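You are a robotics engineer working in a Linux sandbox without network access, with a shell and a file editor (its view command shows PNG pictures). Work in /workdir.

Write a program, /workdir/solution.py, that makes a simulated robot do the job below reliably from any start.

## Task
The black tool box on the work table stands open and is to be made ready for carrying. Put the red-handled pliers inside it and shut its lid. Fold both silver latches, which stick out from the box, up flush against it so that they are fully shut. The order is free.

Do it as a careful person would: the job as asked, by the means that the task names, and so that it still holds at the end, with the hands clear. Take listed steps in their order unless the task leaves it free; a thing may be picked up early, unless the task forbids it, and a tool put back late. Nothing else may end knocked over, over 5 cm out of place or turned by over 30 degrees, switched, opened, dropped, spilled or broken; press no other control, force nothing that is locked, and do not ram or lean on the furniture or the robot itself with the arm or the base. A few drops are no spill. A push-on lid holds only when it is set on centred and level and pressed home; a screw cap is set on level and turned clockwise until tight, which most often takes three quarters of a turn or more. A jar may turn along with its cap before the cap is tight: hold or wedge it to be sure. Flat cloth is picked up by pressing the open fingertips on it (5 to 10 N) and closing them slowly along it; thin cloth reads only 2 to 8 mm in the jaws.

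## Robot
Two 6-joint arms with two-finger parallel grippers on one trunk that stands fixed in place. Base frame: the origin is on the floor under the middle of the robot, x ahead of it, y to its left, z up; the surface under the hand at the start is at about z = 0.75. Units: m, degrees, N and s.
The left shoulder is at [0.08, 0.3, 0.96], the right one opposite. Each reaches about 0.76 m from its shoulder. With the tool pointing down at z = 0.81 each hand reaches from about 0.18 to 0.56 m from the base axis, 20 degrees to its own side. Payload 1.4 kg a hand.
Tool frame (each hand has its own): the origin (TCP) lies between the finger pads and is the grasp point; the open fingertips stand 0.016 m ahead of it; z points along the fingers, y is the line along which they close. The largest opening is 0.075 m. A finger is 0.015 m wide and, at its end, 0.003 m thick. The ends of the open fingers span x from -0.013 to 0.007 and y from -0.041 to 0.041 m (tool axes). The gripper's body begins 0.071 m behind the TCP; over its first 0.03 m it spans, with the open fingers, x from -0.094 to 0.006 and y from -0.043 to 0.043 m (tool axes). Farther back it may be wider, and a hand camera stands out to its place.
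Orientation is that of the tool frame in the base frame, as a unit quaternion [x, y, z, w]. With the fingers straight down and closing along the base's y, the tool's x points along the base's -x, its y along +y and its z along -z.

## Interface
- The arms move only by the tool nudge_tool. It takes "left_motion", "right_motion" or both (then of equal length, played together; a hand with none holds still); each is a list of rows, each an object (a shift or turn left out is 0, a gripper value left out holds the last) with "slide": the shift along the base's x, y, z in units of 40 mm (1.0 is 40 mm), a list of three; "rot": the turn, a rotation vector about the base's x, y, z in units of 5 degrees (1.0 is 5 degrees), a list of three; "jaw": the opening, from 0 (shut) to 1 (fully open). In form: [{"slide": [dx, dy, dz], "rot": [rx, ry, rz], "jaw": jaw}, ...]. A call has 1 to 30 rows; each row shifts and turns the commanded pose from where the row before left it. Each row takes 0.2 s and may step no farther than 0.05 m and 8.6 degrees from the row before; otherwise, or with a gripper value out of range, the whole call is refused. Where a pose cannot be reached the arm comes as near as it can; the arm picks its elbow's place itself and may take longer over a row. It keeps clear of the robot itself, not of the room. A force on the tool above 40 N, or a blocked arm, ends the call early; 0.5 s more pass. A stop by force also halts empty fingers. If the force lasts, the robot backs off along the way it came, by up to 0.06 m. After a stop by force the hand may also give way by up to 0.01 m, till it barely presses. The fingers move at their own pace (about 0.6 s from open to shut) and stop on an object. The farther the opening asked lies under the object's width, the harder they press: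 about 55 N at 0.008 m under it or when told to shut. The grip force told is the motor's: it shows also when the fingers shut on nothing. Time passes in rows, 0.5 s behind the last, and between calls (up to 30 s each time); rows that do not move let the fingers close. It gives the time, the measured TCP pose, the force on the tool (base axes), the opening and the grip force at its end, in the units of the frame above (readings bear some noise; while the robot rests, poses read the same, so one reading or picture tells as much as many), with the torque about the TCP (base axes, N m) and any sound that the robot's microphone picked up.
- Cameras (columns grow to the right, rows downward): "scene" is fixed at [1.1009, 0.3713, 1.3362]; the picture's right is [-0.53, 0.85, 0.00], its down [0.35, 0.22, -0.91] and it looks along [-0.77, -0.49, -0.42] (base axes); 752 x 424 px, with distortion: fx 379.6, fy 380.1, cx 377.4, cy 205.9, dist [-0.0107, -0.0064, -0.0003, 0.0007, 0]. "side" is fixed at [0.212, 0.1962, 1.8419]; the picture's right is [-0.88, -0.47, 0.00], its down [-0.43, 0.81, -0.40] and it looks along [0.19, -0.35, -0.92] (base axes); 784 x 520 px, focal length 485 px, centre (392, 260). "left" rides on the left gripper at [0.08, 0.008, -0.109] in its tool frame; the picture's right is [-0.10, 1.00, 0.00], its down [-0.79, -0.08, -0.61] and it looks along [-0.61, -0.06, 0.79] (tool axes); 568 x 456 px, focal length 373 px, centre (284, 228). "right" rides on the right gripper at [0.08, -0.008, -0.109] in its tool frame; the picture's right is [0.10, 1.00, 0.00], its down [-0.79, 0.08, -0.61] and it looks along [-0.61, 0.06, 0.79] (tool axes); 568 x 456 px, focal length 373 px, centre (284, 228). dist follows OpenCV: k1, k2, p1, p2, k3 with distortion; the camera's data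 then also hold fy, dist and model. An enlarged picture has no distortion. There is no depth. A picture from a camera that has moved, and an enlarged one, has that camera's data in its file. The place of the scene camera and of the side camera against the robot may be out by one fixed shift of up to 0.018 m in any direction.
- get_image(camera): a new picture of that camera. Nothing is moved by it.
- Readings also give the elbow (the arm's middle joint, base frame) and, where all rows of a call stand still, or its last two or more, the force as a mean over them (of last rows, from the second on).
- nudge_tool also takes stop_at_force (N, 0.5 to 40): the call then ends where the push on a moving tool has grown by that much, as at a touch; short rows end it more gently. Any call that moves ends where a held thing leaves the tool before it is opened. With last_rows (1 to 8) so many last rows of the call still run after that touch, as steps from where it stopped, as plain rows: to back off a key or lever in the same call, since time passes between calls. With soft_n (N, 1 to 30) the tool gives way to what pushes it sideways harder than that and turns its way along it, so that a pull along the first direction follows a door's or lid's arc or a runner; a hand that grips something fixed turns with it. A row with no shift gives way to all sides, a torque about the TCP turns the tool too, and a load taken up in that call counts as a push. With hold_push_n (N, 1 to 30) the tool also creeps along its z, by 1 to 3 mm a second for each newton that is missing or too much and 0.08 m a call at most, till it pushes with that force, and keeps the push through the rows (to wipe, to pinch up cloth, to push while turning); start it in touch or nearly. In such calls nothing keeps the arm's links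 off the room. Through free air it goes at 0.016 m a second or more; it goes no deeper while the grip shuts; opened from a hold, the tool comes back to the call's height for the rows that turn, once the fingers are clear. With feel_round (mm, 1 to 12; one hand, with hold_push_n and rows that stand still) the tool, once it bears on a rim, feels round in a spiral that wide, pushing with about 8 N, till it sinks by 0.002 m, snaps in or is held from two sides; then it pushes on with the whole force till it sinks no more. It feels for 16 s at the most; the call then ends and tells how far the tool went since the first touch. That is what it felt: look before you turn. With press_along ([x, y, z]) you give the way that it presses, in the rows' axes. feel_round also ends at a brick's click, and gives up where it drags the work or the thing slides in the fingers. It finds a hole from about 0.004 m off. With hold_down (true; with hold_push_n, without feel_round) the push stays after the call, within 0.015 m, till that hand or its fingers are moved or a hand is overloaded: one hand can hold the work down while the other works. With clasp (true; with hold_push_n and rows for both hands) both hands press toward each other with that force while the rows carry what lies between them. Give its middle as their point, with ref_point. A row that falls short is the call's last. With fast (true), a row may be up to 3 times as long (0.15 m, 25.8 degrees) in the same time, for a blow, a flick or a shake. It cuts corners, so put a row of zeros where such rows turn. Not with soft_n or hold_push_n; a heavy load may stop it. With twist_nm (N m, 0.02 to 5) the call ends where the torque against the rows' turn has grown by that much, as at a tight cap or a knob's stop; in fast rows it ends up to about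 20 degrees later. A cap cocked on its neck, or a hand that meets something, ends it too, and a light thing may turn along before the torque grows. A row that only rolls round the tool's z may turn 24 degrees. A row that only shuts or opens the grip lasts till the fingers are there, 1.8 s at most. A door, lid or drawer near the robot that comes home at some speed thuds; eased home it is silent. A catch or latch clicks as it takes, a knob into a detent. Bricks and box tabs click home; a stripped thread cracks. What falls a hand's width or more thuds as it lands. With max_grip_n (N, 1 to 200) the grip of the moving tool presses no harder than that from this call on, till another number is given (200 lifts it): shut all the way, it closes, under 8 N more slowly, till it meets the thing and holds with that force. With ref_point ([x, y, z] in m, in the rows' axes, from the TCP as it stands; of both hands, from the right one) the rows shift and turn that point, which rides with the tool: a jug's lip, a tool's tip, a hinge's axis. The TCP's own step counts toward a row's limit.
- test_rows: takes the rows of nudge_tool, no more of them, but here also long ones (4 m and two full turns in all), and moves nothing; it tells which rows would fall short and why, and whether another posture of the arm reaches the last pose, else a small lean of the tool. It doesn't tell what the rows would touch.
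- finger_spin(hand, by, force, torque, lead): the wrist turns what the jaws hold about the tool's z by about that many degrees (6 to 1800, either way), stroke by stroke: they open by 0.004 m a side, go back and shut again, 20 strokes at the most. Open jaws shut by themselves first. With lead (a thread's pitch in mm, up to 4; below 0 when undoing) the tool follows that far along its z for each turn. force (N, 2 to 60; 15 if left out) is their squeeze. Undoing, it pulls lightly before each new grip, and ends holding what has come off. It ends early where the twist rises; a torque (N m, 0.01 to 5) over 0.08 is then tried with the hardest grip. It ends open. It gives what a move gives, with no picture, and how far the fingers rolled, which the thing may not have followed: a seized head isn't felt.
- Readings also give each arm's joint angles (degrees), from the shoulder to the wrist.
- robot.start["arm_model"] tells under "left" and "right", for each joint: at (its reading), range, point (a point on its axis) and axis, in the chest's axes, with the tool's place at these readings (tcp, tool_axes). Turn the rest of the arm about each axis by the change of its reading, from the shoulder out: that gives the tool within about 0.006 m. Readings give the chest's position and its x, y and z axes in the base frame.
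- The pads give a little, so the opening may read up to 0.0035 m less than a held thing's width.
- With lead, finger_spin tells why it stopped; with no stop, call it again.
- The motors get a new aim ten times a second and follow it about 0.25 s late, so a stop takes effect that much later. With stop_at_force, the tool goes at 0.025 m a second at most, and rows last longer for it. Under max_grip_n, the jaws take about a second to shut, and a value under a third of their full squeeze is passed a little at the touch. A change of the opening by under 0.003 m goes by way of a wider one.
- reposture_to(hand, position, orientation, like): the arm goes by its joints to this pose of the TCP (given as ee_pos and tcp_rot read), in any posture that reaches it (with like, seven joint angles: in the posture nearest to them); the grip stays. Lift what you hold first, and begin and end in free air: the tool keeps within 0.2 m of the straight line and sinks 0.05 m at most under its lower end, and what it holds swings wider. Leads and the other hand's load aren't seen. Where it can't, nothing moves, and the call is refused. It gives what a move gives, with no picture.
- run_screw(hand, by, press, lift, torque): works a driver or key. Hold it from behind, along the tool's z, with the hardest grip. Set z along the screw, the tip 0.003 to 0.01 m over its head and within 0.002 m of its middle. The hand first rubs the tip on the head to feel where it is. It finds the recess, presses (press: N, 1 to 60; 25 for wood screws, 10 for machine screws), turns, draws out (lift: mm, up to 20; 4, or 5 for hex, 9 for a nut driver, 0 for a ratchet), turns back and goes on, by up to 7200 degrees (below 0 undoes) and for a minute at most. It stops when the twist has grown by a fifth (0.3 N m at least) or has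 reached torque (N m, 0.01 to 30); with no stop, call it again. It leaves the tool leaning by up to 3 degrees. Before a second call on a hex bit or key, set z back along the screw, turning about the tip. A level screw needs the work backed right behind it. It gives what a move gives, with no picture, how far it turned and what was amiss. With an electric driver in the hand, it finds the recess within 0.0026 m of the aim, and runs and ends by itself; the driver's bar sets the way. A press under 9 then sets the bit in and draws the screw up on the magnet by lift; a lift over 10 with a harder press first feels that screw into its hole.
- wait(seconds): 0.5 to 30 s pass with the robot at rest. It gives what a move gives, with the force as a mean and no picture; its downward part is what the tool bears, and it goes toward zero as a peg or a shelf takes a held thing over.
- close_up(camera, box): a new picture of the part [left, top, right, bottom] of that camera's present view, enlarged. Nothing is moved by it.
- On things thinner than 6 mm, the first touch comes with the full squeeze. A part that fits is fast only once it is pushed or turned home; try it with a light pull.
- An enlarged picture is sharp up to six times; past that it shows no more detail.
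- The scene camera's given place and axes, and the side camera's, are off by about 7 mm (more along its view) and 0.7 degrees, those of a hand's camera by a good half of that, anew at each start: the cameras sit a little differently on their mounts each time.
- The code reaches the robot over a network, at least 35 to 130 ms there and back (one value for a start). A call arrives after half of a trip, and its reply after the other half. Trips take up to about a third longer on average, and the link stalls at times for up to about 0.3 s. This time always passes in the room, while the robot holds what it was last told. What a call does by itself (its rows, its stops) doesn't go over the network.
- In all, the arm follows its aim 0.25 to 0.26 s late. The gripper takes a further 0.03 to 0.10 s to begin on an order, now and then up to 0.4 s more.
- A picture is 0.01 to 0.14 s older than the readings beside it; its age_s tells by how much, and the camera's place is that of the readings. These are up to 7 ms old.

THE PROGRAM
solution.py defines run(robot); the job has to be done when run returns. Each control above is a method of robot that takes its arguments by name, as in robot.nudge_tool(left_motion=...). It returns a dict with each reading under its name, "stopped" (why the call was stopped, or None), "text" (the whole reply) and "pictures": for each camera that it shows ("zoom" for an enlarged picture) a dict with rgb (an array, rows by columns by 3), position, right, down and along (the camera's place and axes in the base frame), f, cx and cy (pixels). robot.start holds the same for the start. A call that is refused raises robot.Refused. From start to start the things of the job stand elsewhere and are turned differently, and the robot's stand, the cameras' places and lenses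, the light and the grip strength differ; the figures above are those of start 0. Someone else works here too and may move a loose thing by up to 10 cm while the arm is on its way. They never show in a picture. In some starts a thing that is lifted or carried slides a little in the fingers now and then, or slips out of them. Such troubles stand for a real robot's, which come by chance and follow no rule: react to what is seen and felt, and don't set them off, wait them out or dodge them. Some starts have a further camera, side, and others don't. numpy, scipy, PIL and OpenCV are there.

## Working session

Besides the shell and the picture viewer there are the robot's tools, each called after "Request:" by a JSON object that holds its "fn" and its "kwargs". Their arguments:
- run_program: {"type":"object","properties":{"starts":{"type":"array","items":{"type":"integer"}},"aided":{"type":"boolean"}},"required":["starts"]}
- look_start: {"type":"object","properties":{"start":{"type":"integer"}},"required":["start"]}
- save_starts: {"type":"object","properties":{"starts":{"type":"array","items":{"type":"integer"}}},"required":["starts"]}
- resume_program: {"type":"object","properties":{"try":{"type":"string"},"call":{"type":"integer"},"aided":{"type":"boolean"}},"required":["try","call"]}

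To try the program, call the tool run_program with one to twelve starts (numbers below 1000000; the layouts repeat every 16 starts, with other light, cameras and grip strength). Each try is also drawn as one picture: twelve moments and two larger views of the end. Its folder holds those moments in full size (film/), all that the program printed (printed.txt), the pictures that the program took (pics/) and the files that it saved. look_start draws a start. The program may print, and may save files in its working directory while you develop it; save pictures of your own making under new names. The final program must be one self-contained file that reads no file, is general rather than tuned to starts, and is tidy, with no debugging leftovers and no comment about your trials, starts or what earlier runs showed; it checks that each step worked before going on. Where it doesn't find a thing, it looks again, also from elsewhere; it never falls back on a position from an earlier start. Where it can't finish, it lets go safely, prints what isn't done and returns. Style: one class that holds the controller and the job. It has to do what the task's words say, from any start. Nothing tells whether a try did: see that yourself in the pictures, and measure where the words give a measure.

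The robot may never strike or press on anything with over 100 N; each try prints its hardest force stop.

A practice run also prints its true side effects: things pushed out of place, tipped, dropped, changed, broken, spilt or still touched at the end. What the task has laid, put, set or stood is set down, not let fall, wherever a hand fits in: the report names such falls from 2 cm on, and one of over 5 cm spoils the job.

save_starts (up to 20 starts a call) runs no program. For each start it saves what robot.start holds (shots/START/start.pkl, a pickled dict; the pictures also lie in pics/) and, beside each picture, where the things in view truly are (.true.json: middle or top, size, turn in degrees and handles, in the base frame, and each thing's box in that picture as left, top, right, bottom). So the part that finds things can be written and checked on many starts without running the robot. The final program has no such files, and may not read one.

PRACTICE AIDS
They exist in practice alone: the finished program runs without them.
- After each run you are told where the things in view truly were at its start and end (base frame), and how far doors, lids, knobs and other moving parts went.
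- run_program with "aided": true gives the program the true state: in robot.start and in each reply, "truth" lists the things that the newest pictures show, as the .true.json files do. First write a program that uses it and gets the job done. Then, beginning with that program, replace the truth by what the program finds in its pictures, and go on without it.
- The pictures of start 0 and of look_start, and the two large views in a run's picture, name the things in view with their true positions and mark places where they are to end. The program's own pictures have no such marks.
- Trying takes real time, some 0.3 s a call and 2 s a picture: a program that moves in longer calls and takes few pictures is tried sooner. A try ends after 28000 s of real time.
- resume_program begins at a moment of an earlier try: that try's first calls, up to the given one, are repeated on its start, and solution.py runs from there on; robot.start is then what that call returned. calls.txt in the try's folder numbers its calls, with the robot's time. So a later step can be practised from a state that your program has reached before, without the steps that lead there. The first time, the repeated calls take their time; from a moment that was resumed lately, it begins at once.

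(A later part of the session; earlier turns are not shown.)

Request:
{"fn": "run_program", "kwargs": {"starts": [0,2], "aided": true}}

```text
start 0: the program ran to its end; ended at 224 s after 87 calls; force stops 0; side effects: none; picture: runs/010_start0/film.png
truly, at the start (base frame, m): pliers middle [0.251, -0.132, 0.758], turned -123.0 degrees; tool box top [0.587, -0.036, 0.76], turned -135.0 degrees; tool box lid middle [0.707, -0.165, 0.975], turned to 105.0 degrees (shut 0.0, open 105.0); left catch middle [0.572, 0.13, 0.841], turned to 100.0 degrees (shut 0.0, open 100.0); right catch middle [0.417, -0.025, 0.835], turned to 100.0 degrees (shut 0.0, open 100.0); screw middle [0.502, -0.327, 0.821], turned -135.0 degrees; screw middle [0.684, -0.295, 0.766], turned -90.0 degrees; chair seat middle [0.502, -0.598, 0.79], turned -135.0 degrees; screw middle [0.705, -0.312, 0.77], turned -131.0 degrees; washer middle [0.703, -0.286, 0.763], turned -75.0 degrees; screw middle [0.708, -0.287, 0.767], turned 75.0 degrees; screw middle [0.71, -0.266, 0.766], turned 48.0 degrees; tool box middle [0.585, -0.037, 0.82], turned -135.0 degrees; screw middle [0.714, -0.306, 0.771], turned -158.0 degrees; screw middle [0.717, -0.335, 0.766], turned -109.0 degrees; screw middle [0.715, -0.278, 0.766], turned -104.0 degrees
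truly, at the end (base frame, m): tool box lid middle [0.581, -0.032, 0.921], turned to -0.0 degrees (shut 0.0, open 105.0); left catch middle [0.579, 0.126, 0.872], turned to 0.1 degrees (shut 0.0, open 100.0); right catch middle [0.424, -0.03, 0.869], turned to 0.0 degrees (shut 0.0, open 100.0); screw middle [0.502, -0.327, 0.821], turned -135.0 degrees; chair seat middle [0.502, -0.598, 0.79], turned -135.0 degrees; screw middle [0.587, -0.422, 0.821], turned -135.0 degrees; flat screwdriver middle [0.301, -0.785, 0.764], turned -39.0 degrees; screw middle [0.674, -0.51, 0.821], turned -135.0 degrees
truly, parts that move: tool box lid turns from 0 (shut) to 105 (open) degrees: 105 at the start, -0 to 105 on the way, -0 at the end; left catch turns from 0 (shut) to 100 (open) degrees: 100 at the start, 0.1 to 100 on the way, 0.1 at the end; right catch turns from 0 (shut) to 100 (open) degrees: 100 at the start, 0 to 100 on the way, 0 at the end
done
t 224.2 cpu 74

start 2: the program ran to its end; ended at 234 s after 96 calls; force stops 0; side effects: none; picture: runs/010_start2/film.png
truly, at the start (base frame, m): pliers middle [0.334, -0.149, 0.758], turned -129.0 degrees; tool box top [0.622, 0.07, 0.76], turned -135.0 degrees; tool box lid middle [0.742, -0.059, 0.975], turned to 105.0 degrees (shut 0.0, open 105.0); left catch middle [0.607, 0.236, 0.841], turned to 100.0 degrees (shut 0.0, open 100.0); right catch middle [0.452, 0.081, 0.835], turned to 100.0 degrees (shut 0.0, open 100.0); screw middle [0.537, -0.221, 0.821], turned -135.0 degrees; screw middle [0.622, -0.316, 0.821], turned -135.0 degrees; chair seat middle [0.538, -0.492, 0.79], turned -135.0 degrees; tool box middle [0.621, 0.069, 0.82], turned -135.0 degrees; screw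 middle [0.758, -0.225, 0.769], turned 87.0 degrees; screw middle [0.772, -0.237, 0.766], turned 21.0 degrees; screw middle [0.765, -0.2, 0.766], turned 86.0 degrees; screw middle [0.779, -0.253, 0.766], turned 165.0 degrees; screw middle [0.775, -0.217, 0.767], turned 54.0 degrees; screw tray middle [0.771, -0.207, 0.77], turned -135.0 degrees; screw middle [0.771, -0.188, 0.766], turned -152.0 degrees
truly, at the end (base frame, m): tool box lid middle [0.616, 0.074, 0.921], turned to -0.0 degrees (shut 0.0, open 105.0); left catch middle [0.614, 0.232, 0.872], turned to 0.1 degrees (shut 0.0, open 100.0); right catch middle [0.459, 0.076, 0.869], turned to 0.0 degrees (shut 0.0, open 100.0); chair seat middle [0.538, -0.492, 0.79], turned -135.0 degrees; flat screwdriver middle [0.336, -0.679, 0.764], turned -39.0 degrees; screw middle [0.537, -0.221, 0.821], turned -135.0 degrees; screw middle [0.622, -0.316, 0.821], turned -135.0 degrees; tension knob middle [0.159, -0.78, 0.846], turned to 720.0 degrees (shut 0.0, open 2160.0); gas lift column middle [0.221, -0.834, 1.078], slid to 0.1 (shut 0.0, open 0.1); rocking housing middle [0.201, -0.816, 0.809], turned to -0.0 degrees (shut 0.0, open 12.0)
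truly, parts that move: tool box lid turns from 0 (shut) to 105 (open) degrees: 105 at the start, -0 to 105 on the way, -0 at the end; left catch turns from 0 (shut) to 100 (open) degrees: 100 at the start, 0.1 to 100 on the way, 0.1 at the end; right catch turns from 0 (shut) to 100 (open) degrees: 100 at the start, 0 to 100 on the way, 0 at the end; gas lift column slides from 0 (shut) to 100 (open) mm: 100 at the start, 100 to 100 on the way, 100 at the end; rocking housing turns from 0 (shut) to 12 (open) degrees: -0 at the start, -0 to -0 on the way, -0 at the end; tension knob turns from 0 (shut) to 2160 (open) degrees: 720 at the start, 720 to 720 on the way, 720 at the end
done
t 233.5 cpu 73
```

View /workdir/runs/010_start0/film.png

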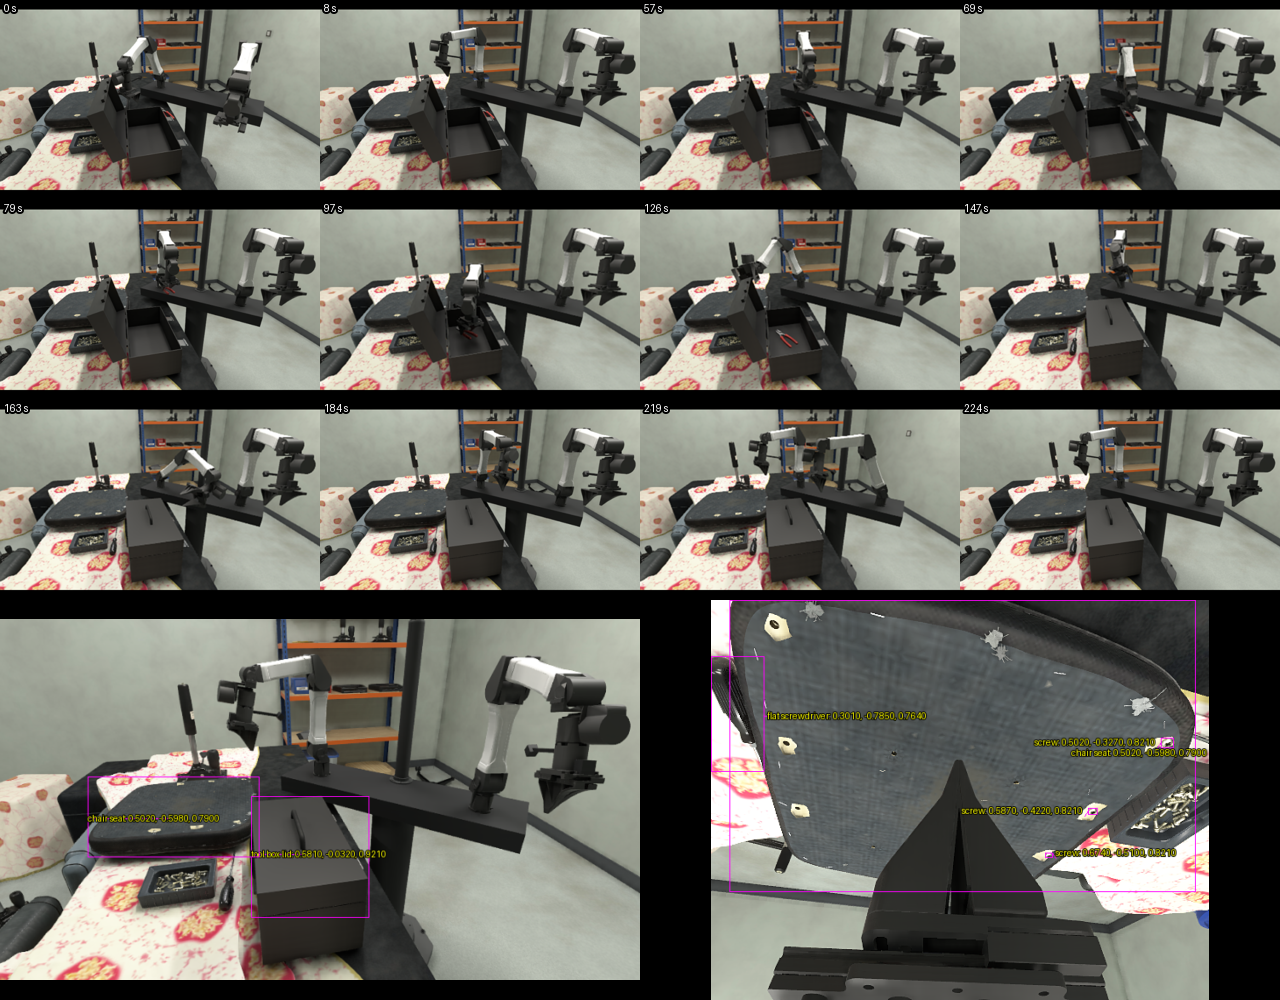

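```bash
cd /workdir; cat > dev/sl.sh <<'EOF'
#!/bin/bash
# short log
sed -e 's/lid 105.0 L 100.0 R 100.0//' -e 's/trim \[0. 0. 0.\] //' -e 's/  */ /g' -e 's/\[ /[/g' -e 's/0\.\([0-9][0-9][0-9]\)/.\1/g' /workdir/runs/$1/log.txt | grep -v -e '^ *search' -e '^ *travel' -e '^ *picture' | cut -c1-${2:-210}
EOF
chmod +x dev/sl.sh; dev/sl.sh 010_start0 | tail -n +28
```

```text
 r t65.0 n1 tip [-.167 -0.3 .051] err [2. 2. 3.] [0.3 -0.6 -0.1] trim [0. -2. -3.] F [-0.3, -0.2, 0.8] w .075 | box [.585, -.037, 0.82] pl [.251, -.132, .758] -123.0 tilt 1
 r t66.4 n4 tip [-.167 -0.3 .013] err [1. 3. 3.] [0.2 -0.4 -0. ] trim [0. -2. -3.] F [0.4, 1.0, 1.0] w .075 | box [.585, -.037, 0.82] pl [.251, -.132, .758] -123.0 tilt 1
 touch_down ['right']
 r t67.2 n1 tip [-.167 -0.3 .009] err [1. 3. 2.] [-0. -0.3 -0.1] trim [0. -2. -3.] F [-1.4, 0.2, 3.5] w .075 | box [.585, -.037, 0.82] pl [.251, -.132, .758] -123.0 tilt 1
 r t68.0 n1 tip [-.167 -0.3 .007] err [1. 3. 3.] [0.2 -0.4 -0.1] trim [0. -2. -3.] F [0.3, 0.6, 1.7] w .075 | box [.585, -.037, 0.82] pl [.251, -.132, .758] -123.0 tilt 1
 r t68.8 n1 tip [-.166 -.301 .003] err [2. 2. 2.] [0.1 -0.3 -0.1] trim [0. -2. -3.] F [0.2, 0.7, 0.7] w .075 | box [.585, -.037, 0.82] pl [.251, -.132, .758] -123.0 tilt 1
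 r t69.6 n1 tip [-.166 -0.3 .002] err [2. 3. 4.] [0.2 -0.4 -0.1] trim [0. -2. -3.] F [-0.1, 0.1, 4.9] w .0749 | box [.585, -.037, 0.82] pl [.251, -.132, .758] -123.0 tilt 1
 r t70.3 n1 tip [-.166 -0.3 .002] err [2. 3. 7.] [0.2 -0.5 -0.1] trim [0. -2. -3.] F [-0.6, 1.1, 4.4] w .0749 | box [.585, -.037, 0.82] pl [.251, -.132, .758] -123.0 tilt 1
 r t72.1 n4 tip [-.169 -.301 .002] err [-0. 4. 6.] [0.8 0.2 -0.2] trim [0. -2. -3.] F [-0.9, 1.9, 6.2] w .0505 | box [.585, -.037, 0.82] pl [0.25, -.131, .758] -123.0 tilt 1
 lift_out ['right']
 r t78.4 n18 tip [-.164 -.295 .189] err [0. 0. -10.] [-0.6 0.9 -0.1] trim [0. -2. -3.] F [-0.6, 0.2, -4.7] w .0505 | box [.585, -.037, 0.82] pl [.252, -.134, .945] -123.0 tilt 2
 set_down ['right']
 find_box []
 observe side False q 0.88 n [1451. 1866. 73. 70.] ang [0. 105. 94. 92.2] box [.586 -.035 0.76 ] [2. -0.2 -44.9] 
 observe scene False q 0.86 n [1429. 1319. 55. 41.] ang [0. 105. 98.6 97. ] box [.586 -.035 0.76 ] [2. -0.2 -44.9] 
 r t89.5 n21 tip [-.038 -.065 .237] err [-10. 2. -11.] [-0.4 2.5 0.3] F [-1.4, -0.9, -2.8] w .0505 | box [.585, -.037, 0.82] pl [.497, -.064, .992] -103.0 tilt 35
 observe right False q 0.74 n [1135. 468. 45. 48.] ang [0. 105. 99. 98.] box [.587 -.036 0.76 ] [2. -0.2 -44.9] [0.6 0.1 0.3 0.9 1.6 1.9]
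 settle ['right']
 r t91.6 n2 tip [-.024 -.062 .248] err [-7. -2. -10.] [-0.8 2.1 -0.5] trim [9. -4. 10.] F [-11.5, -6.3, -8.0] w .0505 | box [.585, -.037, 0.82] pl [0.51, -.075, 1.005] -103.0 tilt 36
 r t92.4 n1 tip [-.026 -.061 .248] err [-6. -4. -9.] [-0.8 2. -0.3] trim [7. 0. 10.] F [-7.1, -4.5, -5.9] w .0505 | box [.585, -.037, 0.82] pl [0.51, -.075, 1.006] -103.0 tilt 36
 r t97.4 n22 tip [.008 -.055 .036] err [-5. 3. -3.] [-0. 0.9 -0.3] trim [7. 0. 10.] F [-1.9, -0.7, -1.4] w .0505 | box [.585, -.037, 0.82] pl [.547, -.088, .799] -108.0 tilt 13
 let_go ['right']
 touch_down ['right']
 r t98.2 n1 tip [.009 -.055 0.03 ] err [-5. 3. -6.] [-0.2 1. -0.3] trim [7. 0. 10.] F [5.9, 2.7, -0.5] w .0505 | box [.585, -.037, 0.82] pl [.546, -.088, .794] -109.0 tilt 13
 r t99.0 n1 tip [.008 -.059 0.02 ] err [-8. 1. -13.] [-0.5 1.7 -0.3] trim [7. 0. 10.] F [2.5, 0.9, -1.4] w .0505 | box [.585, -.037, 0.82] pl [.543, -0.09, .783] -109.0 tilt 12
 r t99.9 n1 tip [.008 -.058 .019] err [-7. 2. -11.] [-0.3 1.5 -0.4] trim [7. 0. 10.] F [-9.1, -4.7, -2.3] w .0505 | box [.585, -.037, 0.82] pl [.544, -.089, .783] -109.0 tilt 12
 r t100.7 n1 tip [.009 -.057 .021] err [-5. 1. -6.] [-0.2 1.1 -0.3] trim [7. 0. 10.] F [-6.7, -3.4, -1.3] w .0505 | box [.585, -.037, 0.82] pl [.546, -.089, .785] -109.0 tilt 13
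 r t102.2 n4 tip [.011 -.053 .025] err [-1. 3. -2.] [0.1 0.2 0.1] trim [7. 0. 10.] F [2.3, 2.3, 0.1] w .0655 | box [.585, -.037, 0.82] pl [.548, -.088, .766] -108.0 tilt 1
 r t105.8 n15 tip [-.021 -.054 0.25 ] err [2. -2. -7.] [-0.4 1.1 0.4] trim [7. 0. 10.] F [2.0, -0.8, 0.6] w .0655 | box [.585, -.037, 0.82] pl [.548, -.088, .766] -108.0 tilt 1
stow_pliers []
 find_pliers []
 inspect_pliers ['right']
 r t107.7 n6 tip [-.064 -.143 .324] err [0. 3. -4.] [0.6 0.4 -0.1] F [4.3, 4.4, 2.6] w .0655 | box [.585, -.037, 0.82] pl [.548, -.088, .766] -108.0 tilt 1
 observe right False q 0.80 n [1581. 707. 100. 105.] ang [0. 105. 99.4 98.7] box [.586 -.034 .761] [2. -0.2 -44.9] [0.6 -0.1 0.1 1.2 1.8 2.3]
 spot right score 0.86 shown 1.00 at [.556 -.081 .768] -107.8 spread 0
shut_lid []
 aim_at_box ['right']
 sight_box ['right']
 r t119.8 n27 tip [.034 -.222 .211] err [-1. 0. 2.] [-0.7 -0.4 -0. ] F [0.0, -0.3, 1.7] w .0655 | box [.585, -.037, 0.82] pl [.548, -.088, .766] -108.0 tilt 1
 observe right False q 0.63 n [696. 1316. 0. 0.] ang [0. 104.4 100. 100. ] box [.587 -.035 .759] [2. -0.2 -44.9] [0.4 -0.3 0.8 0.5 1.6 2.1]
 r t124.0 n12 tip [.182 -.236 .291] err [-2. -2. 1.] [0. 0.1 0.5] F [-4.1, 1.8, 2.1] w .075 | box [.585, -.037, 0.82] pl [.548, -.088, .766] -108.0 tilt 1
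 settle ['right']
 r t124.8 n1 tip [.182 -.233 0.29 ] err [-2. -2. 1.] [0. 0.3 0.4] trim [1. 2. -1.] F [-2.4, 1.1, 0.2] w .075 | box [.585, -.037, 0.82] pl [.548, -.088, .766] -108.0 tilt 1
 r t126.4 n5 tip [.178 -.177 0.29 ] err [-4. 1. 2.] [-0.2 -0.1 0.5] trim [1. 2. -1.] F [-4.7, 1.5, 0.0] w .075 | box [.585, -.037, 0.82] pl [.548, -.088, .766] -108.0 tilt 1
 r t130.6 n18 tip [-.004 -.175 .246] err [-3. 3. -10.] [0.2 2.4 1. ] F [2.0, 0.0, 0.5] w .075 | lid 39.2 L 100.0 R 100.0 box [.585, -.037, 0.82] pl [.548, -.088, .766] -108.0 tilt 1
 r t135.8 n23 tip [-.054 -.179 0.16 ] err [-5. -5. 4.] [-2.3 -0.4 -1.1] F [-7.9, -2.1, 5.8] w .0749 | lid 3.7 L 100.0 R 100.0 box [.586, -.035, .819] pl [.549, -.087, .767] -108.0 tilt 2
 r t139.6 n16 tip [-.085 -.216 .178] err [3. 2. 1.] [0. -0.2 0.2] F [5.5, 2.6, -3.8] w .075 ['heard: thud'] | lid -0.0 L 100.0 R 100.0 box [.586, -.035, .819] pl [.549, -.087, .767] -108.0 tilt 2
 back_off ['right']
 check_part ['right', 1]
 sight_box ['right']
 r t147.3 n30 tip [-.145 -.217 .249] err [-5. 24. -7.] [-19.4 -40.8 41.7] F [-3.1, -0.4, -2.5] w .075 | lid -0.0 L 100.0 R 100.0 box [.586, -.035, .819] pl [.549, -.087, .767] -108.0 tilt 2
 r t149.7 n9 tip [-.124 -.233 0.25 ] err [0. 0. -2.] [-0.3 -0.2 0.2] F [-4.7, -0.3, -2.6] w .075 | lid -0.0 L 100.0 R 100.0 box [.586, -.035, .819] pl [.549, -.087, .767] -108.0 tilt 2
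 observe right False q 0.80 n [680. 941. 120. 165.] ang [0. 0. 99.8 99.8] box [.587 -.033 0.76 ] [1.9 -0.3 -45.3] [-0.1 -0.7 0.7 0.5 1. 2.3]
 angle lid 0.0 [1727, 1166, 721, 474, 394, 301, 53, -213, -323, -384, -386, -303, -267, -313, -337, -380, -357, -441, -449, -498, -305, -200, -385, -486, -475, -544, -176, -110, -366, -456, -512, -509, -319, -2
shut_lid []
fold_latch [3]
 aim_at_box ['right']
 sight_box ['right']
 r t162.9 n30 tip [-.208 -.123 .184] err [3. -9. 5.] [3.9 1.9 -2.7] F [1.1, -11.5, 0.8] w .075 | lid -0.0 L 100.0 R 100.0 box [.586, -.035, .819] pl [.549, -.087, .767] -108.0 tilt 2
 r t163.7 n1 tip [-.215 -.119 .182] err [0. -1. 3.] [0.7 0.4 -0.5] F [-1.1, 6.1, -1.0] w .075 | lid -0.0 L 100.0 R 100.0 box [.586, -.035, .819] pl [.549, -.087, .767] -108.0 tilt 2
 observe right False q 0.69 n [522. 666. 111. 184.] ang [0. 1. 95.4 99. ] box [0.59 -.034 0.76 ] [2. -0.6 -45.4] [0.3 -1.4 0.6 0.6 1.1 2.4]
 r t166.2 n3 tip [-.198 -.111 .164] err [1. -2. 4.] [0.1 -0.4 -0.1] F [-0.9, -10.6, 1.3] w 0.0 | lid -0.0 L 100.0 R 100.0 box [.586, -.035, .819] pl [.549, -.087, .767] -108.0 tilt 2
 r t167.9 n6 tip [-.191 -.107 .058] err [2. 3. 8.] [0.8 -0.4 -0.4] F [-0.9, -3.2, 2.1] w 0.0 | lid -0.0 L 100.0 R 100.0 box [.586, -.035, .819] pl [.549, -.087, .767] -108.0 tilt 2
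 settle ['right']
 r t168.7 n1 tip [-0.19 -.109 .052] err [2. 3. 8.] [0.4 -0.3 -0.3] trim [-1. -2. -6.] F [0.0, -1.7, 2.0] w 0.0 | lid -0.0 L 100.0 R 100.0 box [.586, -.035, .819] pl [.549, -.087, .767] -108.0 tilt 2
 r t169.5 n1 tip [-.189 -.112 .046] err [1. 1. 4.] [0.4 -0.2 -0.2] trim [-2. -3. -8.] F [-0.6, 4.3, -1.1] w 0.0 | lid -0.0 L 100.0 R 100.0 box [.586, -.035, .819] pl [.549, -.087, .767] -108.0 tilt 2
 r t170.3 n1 tip [-.189 -.112 .046] err [1. -0. 0.] [0. -0.1 -0.3] trim [-1. -2. -4.] F [-0.4, -2.4, 0.1] w 0.0 | lid -0.0 L 100.0 R 100.0 box [.586, -.035, .819] pl [.549, -.087, .767] -108.0 tilt 2
 r t171.1 n1 tip [-.189 -.111 .049] err [0. -1. -0.] [-0.2 -0. -0.2] trim [-1. -0. -1.] F [-0.6, -1.2, -0.8] w 0.0 | lid -0.0 L 100.0 R 100.0 box [.586, -.035, .819] pl [.549, -.087, .767] -108.0 tilt 2
 r t175.3 n18 tip [-.142 -.111 .119] err [-3. 3. -6.] [0.1 0.5 -0. ] trim [-1. -0. -1.] F [-0.2, 4.0, -1.8] w 0.0 | lid -0.0 L 100.0 R 27.9 box [.586, -.035, .819] pl [.549, -.087, .767] -108.0 tilt 2
 settle ['right']
 r t176.0 n1 tip [-.137 -.111 .124] err [-3. 2. -6.] [-0.3 0.5 0. ] trim [2. -2. 4.] F [-0.4, 0.4, -1.4] w 0.0 | lid -0.0 L 100.0 R 18.0 box [.586, -.035, .819] pl [.549, -.087, .767] -108.0 tilt 2
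 r t176.8 n1 tip [-.132 -.111 .127] err [-2. 1. -3.] [-0.3 0.4 -0.1] trim [2. -2. 4.] F [1.0, 6.5, -2.9] w 0.0 ['heard: click'] | lid -0.0 L 100.0 R 0.1 box [.586, -.035, .819] pl [.549, -.087, .767] -108.0 til
 r t178.2 n4 tip [-.176 -0.11 .166] err [1. -0. 2.] [0.5 0.9 0. ] trim [2. -2. 4.] F [-0.2, -7.1, -0.1] w 0.0 | lid -0.0 L 100.0 R 0.1 box [.586, -.035, .819] pl [.549, -.087, .767] -108.0 tilt 2
 check_part ['right', 3]
 sight_box ['right']
 r t182.4 n16 tip [-.218 -.145 .239] err [0. 2. -2.] [-0.4 -0.1 0.4] F [0.4, 0.4, -0.8] w 0.0 | lid -0.0 L 100.0 R 0.1 box [.586, -.035, .819] pl [.549, -.087, .767] -108.0 tilt 2
 observe right False q 0.89 n [854. 858. 121. 157.] ang [0. 0. 99.8 0. ] box [.589 -.034 0.76 ] [2.1 -0.6 -45.4] [0.3 -1. 0.8 0.4 1.6 2.2]
 angle right latch 0.0 [84, 70, 58, 55, 50, 15, 1, -8, -17, -21, -20, -16, -22, -22, -9, 16, 24, 16, -10, -15, -20, -20, -20, -23, -28, -25, -21, -22, -23, -19, -16, -17, -20, -22, -27, -31, -30, -27, -23, -18,
fold_latch [2]
 aim_at_box ['left']
 r t192.1 n18 tip [.095 -.504 .254] err [2. -1. 1.] [0.1 0.1 -0.4] F [2.9, -2.0, 2.1] w 0.0 | lid -0.0 L 100.0 R 0.1 box [.586, -.035, .819] pl [.549, -.087, .767] -108.0 tilt 2
 sight_box ['left']
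 l t197.2 n21 tip [-.208 .114 .174] err [2. 3. 4.] [0.5 -0.8 0.6] F [0.2, 1.1, 3.7] w .075 | lid -0.0 L 100.0 R 0.1 box [.586, -.035, .819] pl [.549, -.087, .767] -108.0 tilt 2
 observe left False q 0.68 n [352. 525. 180. 0.] ang [0. 0. 97.9 0. ] box [.583 -.029 0.76 ] [2. -0.6 -44.4] [0.5 0.7 -1.8 3.4 -0.5 0.2]
 l t199.5 n3 tip [-.201 .111 .156] err [0. 1. -4.] [0. 0.6 -0.2] F [2.7, 2.1, 0.1] w 0.0 | lid -0.0 L 100.0 R 0.1 box [.586, -.035, .819] pl [.549, -.087, .767] -108.0 tilt 2
 l t201.3 n6 tip [-.192 0.11 .051] err [-2. 2. 1.] [0.2 -0.1 -0.3] F [-3.8, 0.2, 3.4] w 0.0 | lid -0.0 L 100.0 R 0.1 box [.586, -.035, .819] pl [.549, -.087, .767] -108.0 tilt 2
 settle ['left']
 l t202.1 n1 tip [-0.19 0.11 .052] err [-1. 1. 2.] [0.2 -0.2 -0.4] trim [1. -1. -1.] F [-2.9, 1.5, 2.2] w 0.0 | lid -0.0 L 100.0 R 0.1 box [.586, -.035, .819] pl [.549, -.087, .767] -108.0 tilt 2
 l t206.2 n18 tip [-.138 0.11 .114] err [-1. 2. -11.] [0.6 0.9 0.1] trim [1. -1. -1.] F [3.5, 1.0, -5.1] w 0.0 | lid -0.0 L 38.6 R 0.1 box [.586, -.035, .819] pl [.549, -.087, .767] -108.0 tilt 2
 settle ['left']
 l t207.0 n1 tip [-.137 0.11 .125] err [-2. 2. -9.] [0.5 1. 0.2] trim [2. -2. 8.] F [-0.6, 0.0, -2.9] w 0.0 | lid -0.0 L 30.3 R 0.1 box [.586, -.035, .819] pl [.549, -.087, .767] -108.0 tilt 2
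 l t207.8 n1 tip [-.133 .111 .129] err [-1. 2. -6.] [0.5 0.5 -0.1] trim [2. -2. 8.] F [-1.0, 1.1, -0.2] w 0.0 | lid -0.0 L 23.4 R 0.0 box [.586, -.035, .819] pl [.549, -.087, .767] -108.0 tilt 2
 l t208.6 n1 tip [-.128 .111 .133] err [-0. 2. -2.] [0.4 0. -0.2] trim [2. -2. 8.] F [-4.7, 1.0, -0.5] w 0.0 | lid -0.0 L 16.2 R 0.0 box [.586, -.035, .819] pl [.549, -.087, .767] -108.0 tilt 2
 l t209.4 n1 tip [-.123 .112 .137] err [-0. 2. 2.] [0.4 -0.5 -0.3] trim [2. -2. 8.] F [-4.3, 0.3, 1.1] w 0.0 ['heard: click'] | lid -0.0 L 0.1 R 0.0 box [.586, -.035, .819] pl [.549, -.087, .767] -108.0 tilt 2
 l t211.0 n5 tip [-.175 .111 .165] err [2. -2. -3.] [-0.2 0.1 0.2] trim [2. -2. 8.] F [5.5, -1.0, -2.3] w 0.0 | lid -0.0 L 0.1 R 0.0 box [.586, -.035, .819] pl [.549, -.087, .767] -108.0 tilt 2
 check_part ['left', 2]
 sight_box ['left']
 l t217.7 n28 tip [-.197 -.123 .242] err [-1. 1. 2.] [-0.7 0.2 0.2] F [0.4, -1.3, 0.2] w 0.0 | lid -0.0 L 0.1 R 0.0 box [.586, -.035, .819] pl [.549, -.087, .767] -108.0 tilt 2
 observe left False q 0.88 n [836. 884. 118. 168.] ang [0. 0. 0.7 0. ] box [.582 -.027 .758] [1.9 -0.6 -45.1] [1. 1.2 -1.4 3.9 -0.5 0.6]
 angle left latch 0.0 [75, 72, 52, 37, 22, 8, 7, 1, -6, -8, -12, -12, -4, 3, 4, 5, -1, -9, -16, -24, -37, -38, -38, -37, -35, -39, -51, -48, -44, -42, -41, -52, -50, -47, -44, -44, -46, -48, -53, -57, -57]
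 l t224.2 n18 tip [-0.55 .144 .238] err [1. 1. 0.] [-0.4 0.6 -0.3] F [4.2, 1.5, 2.9] w 0.0 | lid -0.0 L 0.1 R 0.0 box [.586, -.035, .819] pl [.549, -.087, .767] -108.0 tilt 2
```

```bash
cd /workdir && dev/sl.sh 010_start2 200 | sed -e 's/box \[[^]]*\] pl/pl/' | tail -n +6 | head -120
```

```text
 observe side True q 0.82 n [2034. 2191. 104. 99.] ang [0. 105. 90.6 89.1] box [.621 .055 .768] [1.3 -0.9 -45.1] 
 observe scene False q 0.78 n [1551. 1358. 70. 58.] ang [0. 104.3 99.8 98.8] box [.625 .064 .771] [1.7 -0.3 -44.9] 
stow_pliers []
 find_pliers []
 spot side score 0.90 shown 1.00 at [.345 -.156 .771] -128.9 spread 0
 inspect_pliers ['right']
 r t17.3 n9 tip [.036 -.557 0.27 ] err [2. -3. 1.] [-0.4 -0. -0.5] F [1.5, -1.5, 1.0] w .075 | pl [.334, -.149, .758] -129.0 tilt 1
 observe right False q 0.73 n [422. 140. 0. 30.] ang [0. 105. 100. 95.4] box [.619 0.07 .771] [1.7 -0.4 -45.2] [0.1 1.5 2.2 3.7 -2.9 -0.9]
 spot right score 0.92 shown 1.00 at [0.34 -.145 0.77 ] -130.1 spread 0
 pick_up []
 r t46.5 n9 tip [0.14 -0.6 0.24] err [-2. 3. -1.] [0.4 -0.2 0.9] F [-1.8, 2.1, -2.2] w .075 | pl [.334, -.149, .758] -129.0 tilt 1
 sight_box ['left']
 l t51.7 n21 tip [-.016 -.268 .284] err [-3. 1. 3.] [-0.3 0. -0.4] F [-8.5, 10.1, -6.6] w .075 | pl [.334, -.149, .758] -129.0 tilt 1
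 observe left False q 0.78 n [1293. 1133. 0. 164.] ang [0. 105. 100. 98.5] box [.622 0.07 .766] [1.8 -0.5 -45.2] [-0.7 -0.5 -0.2 2.3 -0.7 3.1]
 inspect_pliers ['left']
 l t55.0 n6 tip [-0.05 -.371 .193] err [3. -0. 7.] [-0.6 -1.2 0.1] F [1.4, -1.5, 2.6] w .075 | pl [.334, -.149, .758] -129.0 tilt 1
 observe left False None box [.622 0.07 .766] [1.8 -0.5 -45.2] [-0.7 -0.5 -0.2 2.3 -0.7 3.1]
 spot left score 0.93 shown 1.00 at [.335 -.151 .765] -130.0 spread 0
 seize ['left']
 l t59.5 n3 tip [-.063 -.359 .141] err [-0. -2. 7.] [-0.7 -0.8 0. ] F [-6.1, 6.4, -0.7] w .075 | pl [.334, -.149, .758] -129.0 tilt 1
 l t61.3 n6 tip [-.047 -0.36 .061] err [-0. -2. 7.] [-0.4 -0.5 -0.1] F [-1.9, 1.4, 2.1] w .075 | pl [.334, -.149, .758] -129.0 tilt 1
 spot left score 0.95 shown 0.98 at [.337 -0.15 .765] -130.1 spread 0
 settle ['left']
 l t63.2 n1 tip [-.046 -.355 .056] err [1. -2. 7.] [-0.4 -0.6 0.2] trim [2. 2. -5.] F [-0.3, -0.2, 1.8] w .075 | pl [.334, -.149, .758] -129.0 tilt 1
 l t64.0 n1 tip [-.048 -.355 .052] err [1. -1. 4.] [-0.3 -0.4 0.1] trim [-0. 2. -7.] F [0.5, -1.1, 1.4] w .075 | pl [.334, -.149, .758] -129.0 tilt 1
 l t64.8 n1 tip [-.048 -.357 .052] err [1. -1. 2.] [-0.2 -0.4 -0.1] trim [-1. 1. -5.] F [1.6, -1.9, 0.6] w .075 | pl [.334, -.149, .758] -129.0 tilt 1
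 l t65.6 n1 tip [-.049 -.356 .051] err [0. -0. -1.] [-0. -0.2 -0.1] trim [-1. 1. -2.] F [-2.1, 2.7, 0.4] w .075 | pl [.334, -.149, .758] -129.0 tilt 1
 l t67.0 n4 tip [-.044 -.357 .021] err [1. -1. 7.] [-0.4 -0.6 0. ] trim [-1. 1. -2.] F [-2.6, 3.4, 0.5] w .075 | pl [.334, -.149, .758] -129.0 tilt 1
 touch_down ['left']
 l t67.8 n1 tip [-.043 -.357 .018] err [2. -2. 7.] [-0.5 -0.7 0. ] trim [-1. 1. -2.] F [-1.4, -0.3, 1.6] w .075 | pl [.334, -.149, .758] -129.0 tilt 1
 l t68.7 n1 tip [-.043 -.357 .016] err [2. -2. 9.] [-0.5 -0.7 0. ] trim [-1. 1. -2.] F [-0.1, 0.0, 1.5] w .075 | pl [.334, -.149, .758] -129.0 tilt 1
 l t69.5 n1 tip [-.043 -.357 .013] err [1. -2. 8.] [-0.5 -0.5 -0. ] trim [-1. 1. -2.] F [-1.8, 1.0, 1.0] w .075 | pl [.334, -.149, .758] -129.0 tilt 1
 l t70.3 n1 tip [-.043 -.357 0.01 ] err [2. -2. 8.] [-0.5 -0.7 0. ] trim [-1. 1. -2.] F [-3.3, 3.0, 1.8] w .075 | pl [.334, -.149, .758] -129.0 tilt 1
 l t71.1 n1 tip [-.043 -.357 .008] err [2. -2. 9.] [-0.5 -0.7 0. ] trim [-1. 1. -2.] F [-3.3, 2.1, 0.9] w .075 | pl [.334, -.149, .758] -129.0 tilt 1
 l t71.9 n1 tip [-.043 -.357 .006] err [2. -2. 10.] [-0.5 -0.7 0. ] trim [-1. 1. -2.] F [-1.1, 1.5, 2.5] w .075 | pl [.334, -.149, .758] -129.0 tilt 1
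 l t72.7 n1 tip [-.043 -.357 .006] err [2. -2. 13.] [-0.5 -0.7 0. ] trim [-1. 1. -2.] F [-1.0, 0.3, 3.4] w .075 | pl [.334, -.149, .758] -129.0 tilt 1
 l t74.3 n4 tip [-.045 -.358 .006] err [-0. -1. 13.] [-0.3 0.1 -0.1] trim [-1. 1. -2.] F [-6.1, 6.1, 3.9] w .052 | pl [.335, -0.15, .758] -130.0 tilt 1
 lift_out ['left']
 l t80.6 n18 tip [-.145 -.353 .193] err [2. 2. -12.] [1.3 0.6 -0.1] trim [-1. 1. -2.] F [3.5, -3.7, -1.9] w .052 | pl [.262, -.082, .943] -130.0 tilt 2
 set_down ['left']
 find_box []
 observe side False q 0.81 n [2034. 2199. 104. 99.] ang [0. 105. 90.8 89.3] box [.621 0.07 .766] [1.8 -0.5 -45.2] 
 observe scene False q 0.78 n [1552. 1360. 70. 58.] ang [0. 104.2 99.7 100. ] box [.621 0.07 .766] [1.8 -0.4 -45.3] 
 l t93.8 n30 tip [-.024 -.155 .284] err [-121. -82. 35.] [-35.4 15.5 27.7] F [-11.5, 8.3, -10.1] w .052 | pl [.502, -.014, 1.036] 77.0 tilt 48
 l t96.6 n11 tip [-.002 -.018 .231] err [-7. 0. -12.] [0.4 3. -0.2] F [-11.4, 7.4, -6.2] w .052 | pl [.621, .062, .996] 48.0 tilt 28
 observe left False q 0.77 n [887. 264. 0. 88.] ang [0. 102.2 100. 97.8] box [.617 .071 .764] [1.7 -0.4 -45.2] [-0.5 -0.3 -0.4 2.5 -0.9 3.4]
 settle ['left']
 l t98.5 n1 tip [.001 -.015 .237] err [-4. 3. -14.] [0.6 2.8 -0.4] trim [1. -2. 9.] F [-7.3, 3.7, -6.1] w .052 | pl [0.62, .063, 1.001] 48.0 tilt 28
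 l t99.3 n1 tip [.004 -.015 .246] err [-4. 1. -10.] [0.3 2.2 -0.4] trim [4. -3. 13.] F [-7.6, 4.9, -5.9] w .052 | pl [.622, .061, 1.01] 48.0 tilt 29
 l t104.3 n22 tip [.013 -.003 .032] err [-7. 1. -6.] [0.4 2.1 0.1] trim [4. -3. 13.] F [-3.9, 1.7, 1.4] w .052 | pl [0.64, .066, .797] 48.0 tilt 25
 let_go ['left']
 touch_down ['left']
 l t105.2 n1 tip [.013 -.003 0.03 ] err [-6. 0. -5.] [0.4 1.9 0.1] trim [4. -3. 13.] F [-1.2, -0.1, -0.5] w .052 | pl [.641, .066, .795] 48.0 tilt 26
 l t106.0 n1 tip [.013 -.003 .027] err [-6. 0. -5.] [0.4 1.9 0.1] trim [4. -3. 13.] F [0.1, 0.3, 1.0] w .052 | pl [.641, .066, .792] 48.0 tilt 26
 l t106.7 n1 tip [.013 -.003 .024] err [-6. 1. -5.] [0.4 1.9 0.1] trim [4. -3. 13.] F [0.4, -1.3, -0.7] w .052 | pl [.641, .066, .788] 48.0 tilt 26
 l t107.6 n1 tip [.013 -.003 0.02 ] err [-6. 1. -6.] [0.4 2.1 0.1] trim [4. -3. 13.] F [3.4, -2.7, -0.6] w .052 | pl [.641, .067, .784] 48.0 tilt 25
 l t108.4 n1 tip [.014 -.003 .018] err [-6. 0. -6.] [0.4 1.9 0.1] trim [4. -3. 13.] F [0.0, 0.3, 0.1] w .052 | pl [.641, .066, .782] 48.0 tilt 26
 l t109.2 n1 tip [.014 -.003 .017] err [-5. 0. -3.] [0.2 1.7 0.1] trim [4. -3. 13.] F [0.0, -0.8, 0.2] w .052 | pl [.642, .066, .782] 48.0 tilt 26
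 l t110.0 n1 tip [.015 -.002 .017] err [-5. -0. 0.] [0.1 1.5 -0. ] trim [4. -3. 13.] F [0.8, -0.4, 0.6] w .052 | pl [.643, .065, .782] 48.0 tilt 26
 l t111.6 n4 tip [.021 -.001 .022] err [0. -4. 4.] [-0.5 0.1 -0.1] trim [4. -3. 13.] F [-0.1, -1.3, 1.2] w .067 | pl [.648, 0.06, .768] 50.0 tilt 3
 l t115.2 n15 tip [.008 -0.01 .257] err [1. 1. 1.] [-0.5 0. -0.3] trim [4. -3. 13.] F [-9.3, 5.2, -4.4] w .067 | pl [.648, 0.06, .768] 50.0 tilt 3
stow_pliers []
 find_pliers []
 inspect_pliers ['left']
 l t118.3 n12 tip [-.167 -.015 .392] err [3. -0. -3.] [0.5 0.6 -0.4] F [5.8, -3.0, 4.8] w .067 | pl [.648, 0.06, .768] 50.0 tilt 3
 observe left False q 0.78 n [1242. 1092. 78. 16.] ang [0. 105. 96.2 96.8] box [.619 .071 .764] [1.8 -0.4 -45.3] [-0.3 -0.2 -0.8 2.7 -0.8 3.7]
 spot left score 0.80 shown 1.00 at [.635 0.06 .773] 48.6 spread 0
shut_lid []
 aim_at_box ['right']
 l t130.4 n29 tip [-.507 .049 .234] err [3. 2. 0.] [0.4 0.3 -0.6] F [3.0, 1.5, 2.1] w .067 | pl [.648, 0.06, .768] 50.0 tilt 3
 sight_box ['right']
 r t135.5 n21 tip [.082 -.289 .225] err [2. -3. 4.] [-0.4 -1. -0.7] F [-3.6, -0.4, 3.7] w .075 | pl [.648, 0.06, .768] 50.0 tilt 3
 observe right False q 0.78 n [490. 1328. 0. 0.] ang [0. 104.4 100. 100. ] box [.612 .067 .761] [2. -0.1 -45.6] [-1.2 2.6 -0.2 7.2 -1.6 -1.8]
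 r t139.8 n12 tip [.181 -.236 .289] err [-3. -1. -0.] [0.4 0.6 0. ] F [-5.6, 1.2, -0.5] w .075 | pl [.648, 0.06, .768] 50.0 tilt 3
 settle ['right']
 r t140.6 n1 tip [.182 -.234 .289] err [-3. -1. -0.] [0.3 0.5 0.1] trim [2. 1. -0.] F [-2.8, -0.9, -0.7] w .075 | pl [.648, 0.06, .768] 50.0 tilt 3
 r t142.2 n5 tip [.182 -.178 .293] err [-3. -2. 4.] [-0.1 -0.6 0.2] trim [2. 1. -0.] F [-6.1, -0.2, -0.1] w .075 | pl [.648, 0.06, .768] 50.0 tilt 3
 r t146.4 n18 tip [-.012 -.175 .251] err [-2. 5. -14.] [-0.8 2.6 1.3] F [4.6, 1.7, -2.5] w .075 | lid 39.4 L 100.0 R 100.0 pl [.648, 0.06, .768] 50.0 tilt 2
 r t151.6 n23 tip [-.074 -.174 .163] err [-4. -3. 3.] [-0.4 -0.2 0.1] F [-7.5, -7.0, 6.9] w .0748 | lid 2.6 L 100.0 R 100.0 pl [.649, .061, .768] 50.0 tilt 2
 r t155.4 n16 tip [-.074 -.229 .169] err [-1. 1. -4.] [-1.1 0.6 -0.3] F [1.5, 2.2, -2.5] w .075 ['heard: thud'] | lid -0.0 L 100.0 R 100.0 pl [.648, .061, .768] 50.0 tilt 2
 back_off ['right']
 check_part ['right', 1]
 sight_box ['right']
 r t162.3 n29 tip [-.117 -.348 .238] err [1. -0. -4.] [-0.4 -0. -0.1] F [0.5, 0.8, 0.7] w .075 | lid -0.0 L 100.0 R 100.0 pl [.648, .061, .768] 50.0 tilt 2
 observe right False q 0.84 n [770. 805. 88. 130.] ang [0. 0. 100. 100.] box [.613 .071 .767] [2. -0.4 -46.8] [-2.1 1.1 0.8 6.8 -2.8 -1.4]
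 angle lid 0.0 [1715, 1359, 852, 519, 257, -9, -195, -312, -349, -384, -394, -427, -521, -425, -439, -438, -568, -545, -438, -379, -341, -351, -321, -182, -424, -376, -364, -253, -234, -44, -247, -309
shut_lid []
fold_latch [3]
 aim_at_box ['left']
 r t172.0 n15 tip [.163 -0.59 .248] err [0. 2. -1.] [0.3 -0.5 0.8] F [-2.5, 3.2, -2.5] w .075 | lid -0.0 L 100.0 R 100.0 pl [.648, .061, .768] 50.0 tilt 2
 sight_box ['left']
 l t177.8 n24 tip [-.206 -.146 .193] err [3. 2. 2.] [0.3 -0.7 0.4] F [-0.6, 0.2, 2.8] w .067 | lid -0.0 L 100.0 R 100.0 pl [.648, .061, .768] 50.0 tilt 2
 observe left False q 0.70 n [680. 781. 0. 174.] ang [0. 0. 100. 100.] box [0.61 .068 .767] [1.9 -0.5 -46.3] [-1.5 -0.7 -0.6 3. -0.7 3.8]
 l t180.1 n3 tip [-.201 -.112 .161] err [-2. -1. 1.] [-0.2 -0.1 -0.4] F [-5.8, -0.7, 2.5] w 0.0 | lid -0.0 L 100.0 R 100.0 pl [.648, .061, .768] 50.0 tilt 2
 l t181.9 n6 tip [-0.19 -.109 .052] err [0. 1. 2.] [-0.1 -0.3 -0.3] F [-1.3, 1.4, 3.3] w 0.0 | lid -0.0 L 100.0 R 100.0 pl [.648, .061, .768] 50.0 tilt 2
 settle ['left']
 l t182.7 n1 tip [-0.19 -0.11 0.05] err [-0. 0. 2.] [-0.1 -0.1 -0.3] trim [-0. -1. -2.] F [-0.5, 0.6, 2.3] w 0.0 | lid -0.0 L 100.0 R 100.0 pl [.648, .061, .768] 50.0 tilt 2
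 l t186.9 n18 tip [-0.14 -.111 .116] err [-2. 2. -8.] [0.4 0.6 0. ] trim [-0. -1. -2.] F [-1.1, 1.3, -2.7] w 0.0 | lid -0.0 L 100.0 R 37.1 pl [.648, .061, .768] 50.0 tilt 2
 settle ['left']
 l t187.7 n1 tip [-.137 -.111 .124] err [-2. 1. -8.] [0.4 0.7 -0.2] trim [2. -2. 6.] F [-0.4, -0.2, -5.6] w 0.0 | lid -0.0 L 100.0 R 29.4 pl [.648, .061, .768] 50.0 tilt 2
 l t188.5 n1 tip [-.133 -.112 .127] err [-3. 1. -5.] [0.3 0.4 -0.4] trim [2. -2. 6.] F [-3.0, 0.5, -2.4] w 0.0 | lid -0.0 L 100.0 R 23.7 pl [.648, .061, .768] 50.0 tilt 2
 l t189.3 n1 tip [-.128 -.111 0.13 ] err [-2. 1. -3.] [0.2 -0.1 -0.4] trim [2. -2. 6.] F [-1.3, 1.1, -1.1] w 0.0 | lid -0.0 L 100.0 R 17.1 pl [.648, .061, .768] 50.0 tilt 2
 l t190.1 n1 tip [-.123 -.111 .133] err [-2. 0. -0.] [0.1 -0.4 -0.4] trim [2. -2. 6.] F [-2.8, 1.8, 0.2] w 0.0 ['heard: click'] | lid -0.0 L 100.0 R 0.1 pl [.648, .061, .768] 50
 l t191.7 n5 tip [-.174 -.108 .163] err [4. -1. -2.] [-0. -0.1 0.2] trim [2. -2. 6.] F [4.2, -1.2, -2.6] w 0.0 | lid -0.0 L 100.0 R 0.1 pl [.648, .061, .768] 50.0 tilt 2
 check_part ['left', 3]
 sight_box ['left']
 l t197.6 n24 tip [-.296 -.187 0.32 ] err [1. -1. -3.] [-0.1 0.5 0.1] F [-1.1, 2.6, -5.6] w 0.0 | lid -0.0 L 100.0 R 0.1 pl [.648, .061, .768] 50.0 tilt 2
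 observe left False q 0.87 n [844. 1071. 100. 119.] ang [0. 0. 100. 0.1] box [.612 .068 .766] [1.9 -0.5 -46.8] [-1.6 -0.5 -1.1 3.5 -1.3 4.1]
 angle right latch 0.0 [73, 64, 57, 48, 43, 34, 20, -4, -11, -23, -28, -38, -40, -44, -44, -47, -37, -30, -19, -22, -30, -47, -51, -55, -56, -56, -59, -60, -60, -62, -62, -61, -56, -58, -58, -57, -53,
fold_latch [2]
 aim_at_box ['left']
 sight_box ['left']
 l t206.3 n18 tip [-.211 .116 .192] err [3. -0. 4.] [0.8 -0.4 0.4] F [0.5, 0.5, 2.2] w 0.0 | lid -0.0 L 100.0 R 0.1 pl [.648, .061, .768] 50.0 tilt 2
 observe left False q 0.67 n [384. 470. 179. 0.] ang [0. 0.1 98. 0. ] box [0.61 .069 .765] [1.8 -0.4 -46.7] [-2. -1. -1.2 3.7 -1.1 3.8]
 l t208.6 n3 tip [-0.2 0.11 .163] err [-0. 0. 3.] [0.3 -0.7 -0.3] F [-2.9, -0.3, 0.1] w 0.0 | lid -0.0 L 100.0 R 0.1 pl [.648, .061, .768] 50.0 tilt 2
 l t210.4 n6 tip [-0.19 .109 .053] err [-1. -0. 3.] [0.2 -0.2 -0.3] F [-4.0, -1.5, 3.0] w 0.0 | lid -0.0 L 100.0 R 0.1 pl [.648, .061, .768] 50.0 tilt 2
 settle ['left']
 l t211.2 n1 tip [-0.19 0.11 .051] err [-0. 0. 3.] [0.3 -0.2 -0.3] trim [1. 0. -2.] F [-3.8, -0.1, 2.4] w 0.0 | lid -0.0 L 100.0 R 0.1 pl [.648, .061, .768] 50.0 tilt 2
 l t215.4 n18 tip [-0.14 .109 .111] err [-3. 1. -13.] [-0.2 1.2 -0.2] trim [1. 0. -2.] F [0.0, 0.2, -2.9] w 0.0 | lid -0.0 L 47.0 R 0.1 pl [.648, .061, .768] 50.0 tilt 2
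 settle ['left']
```

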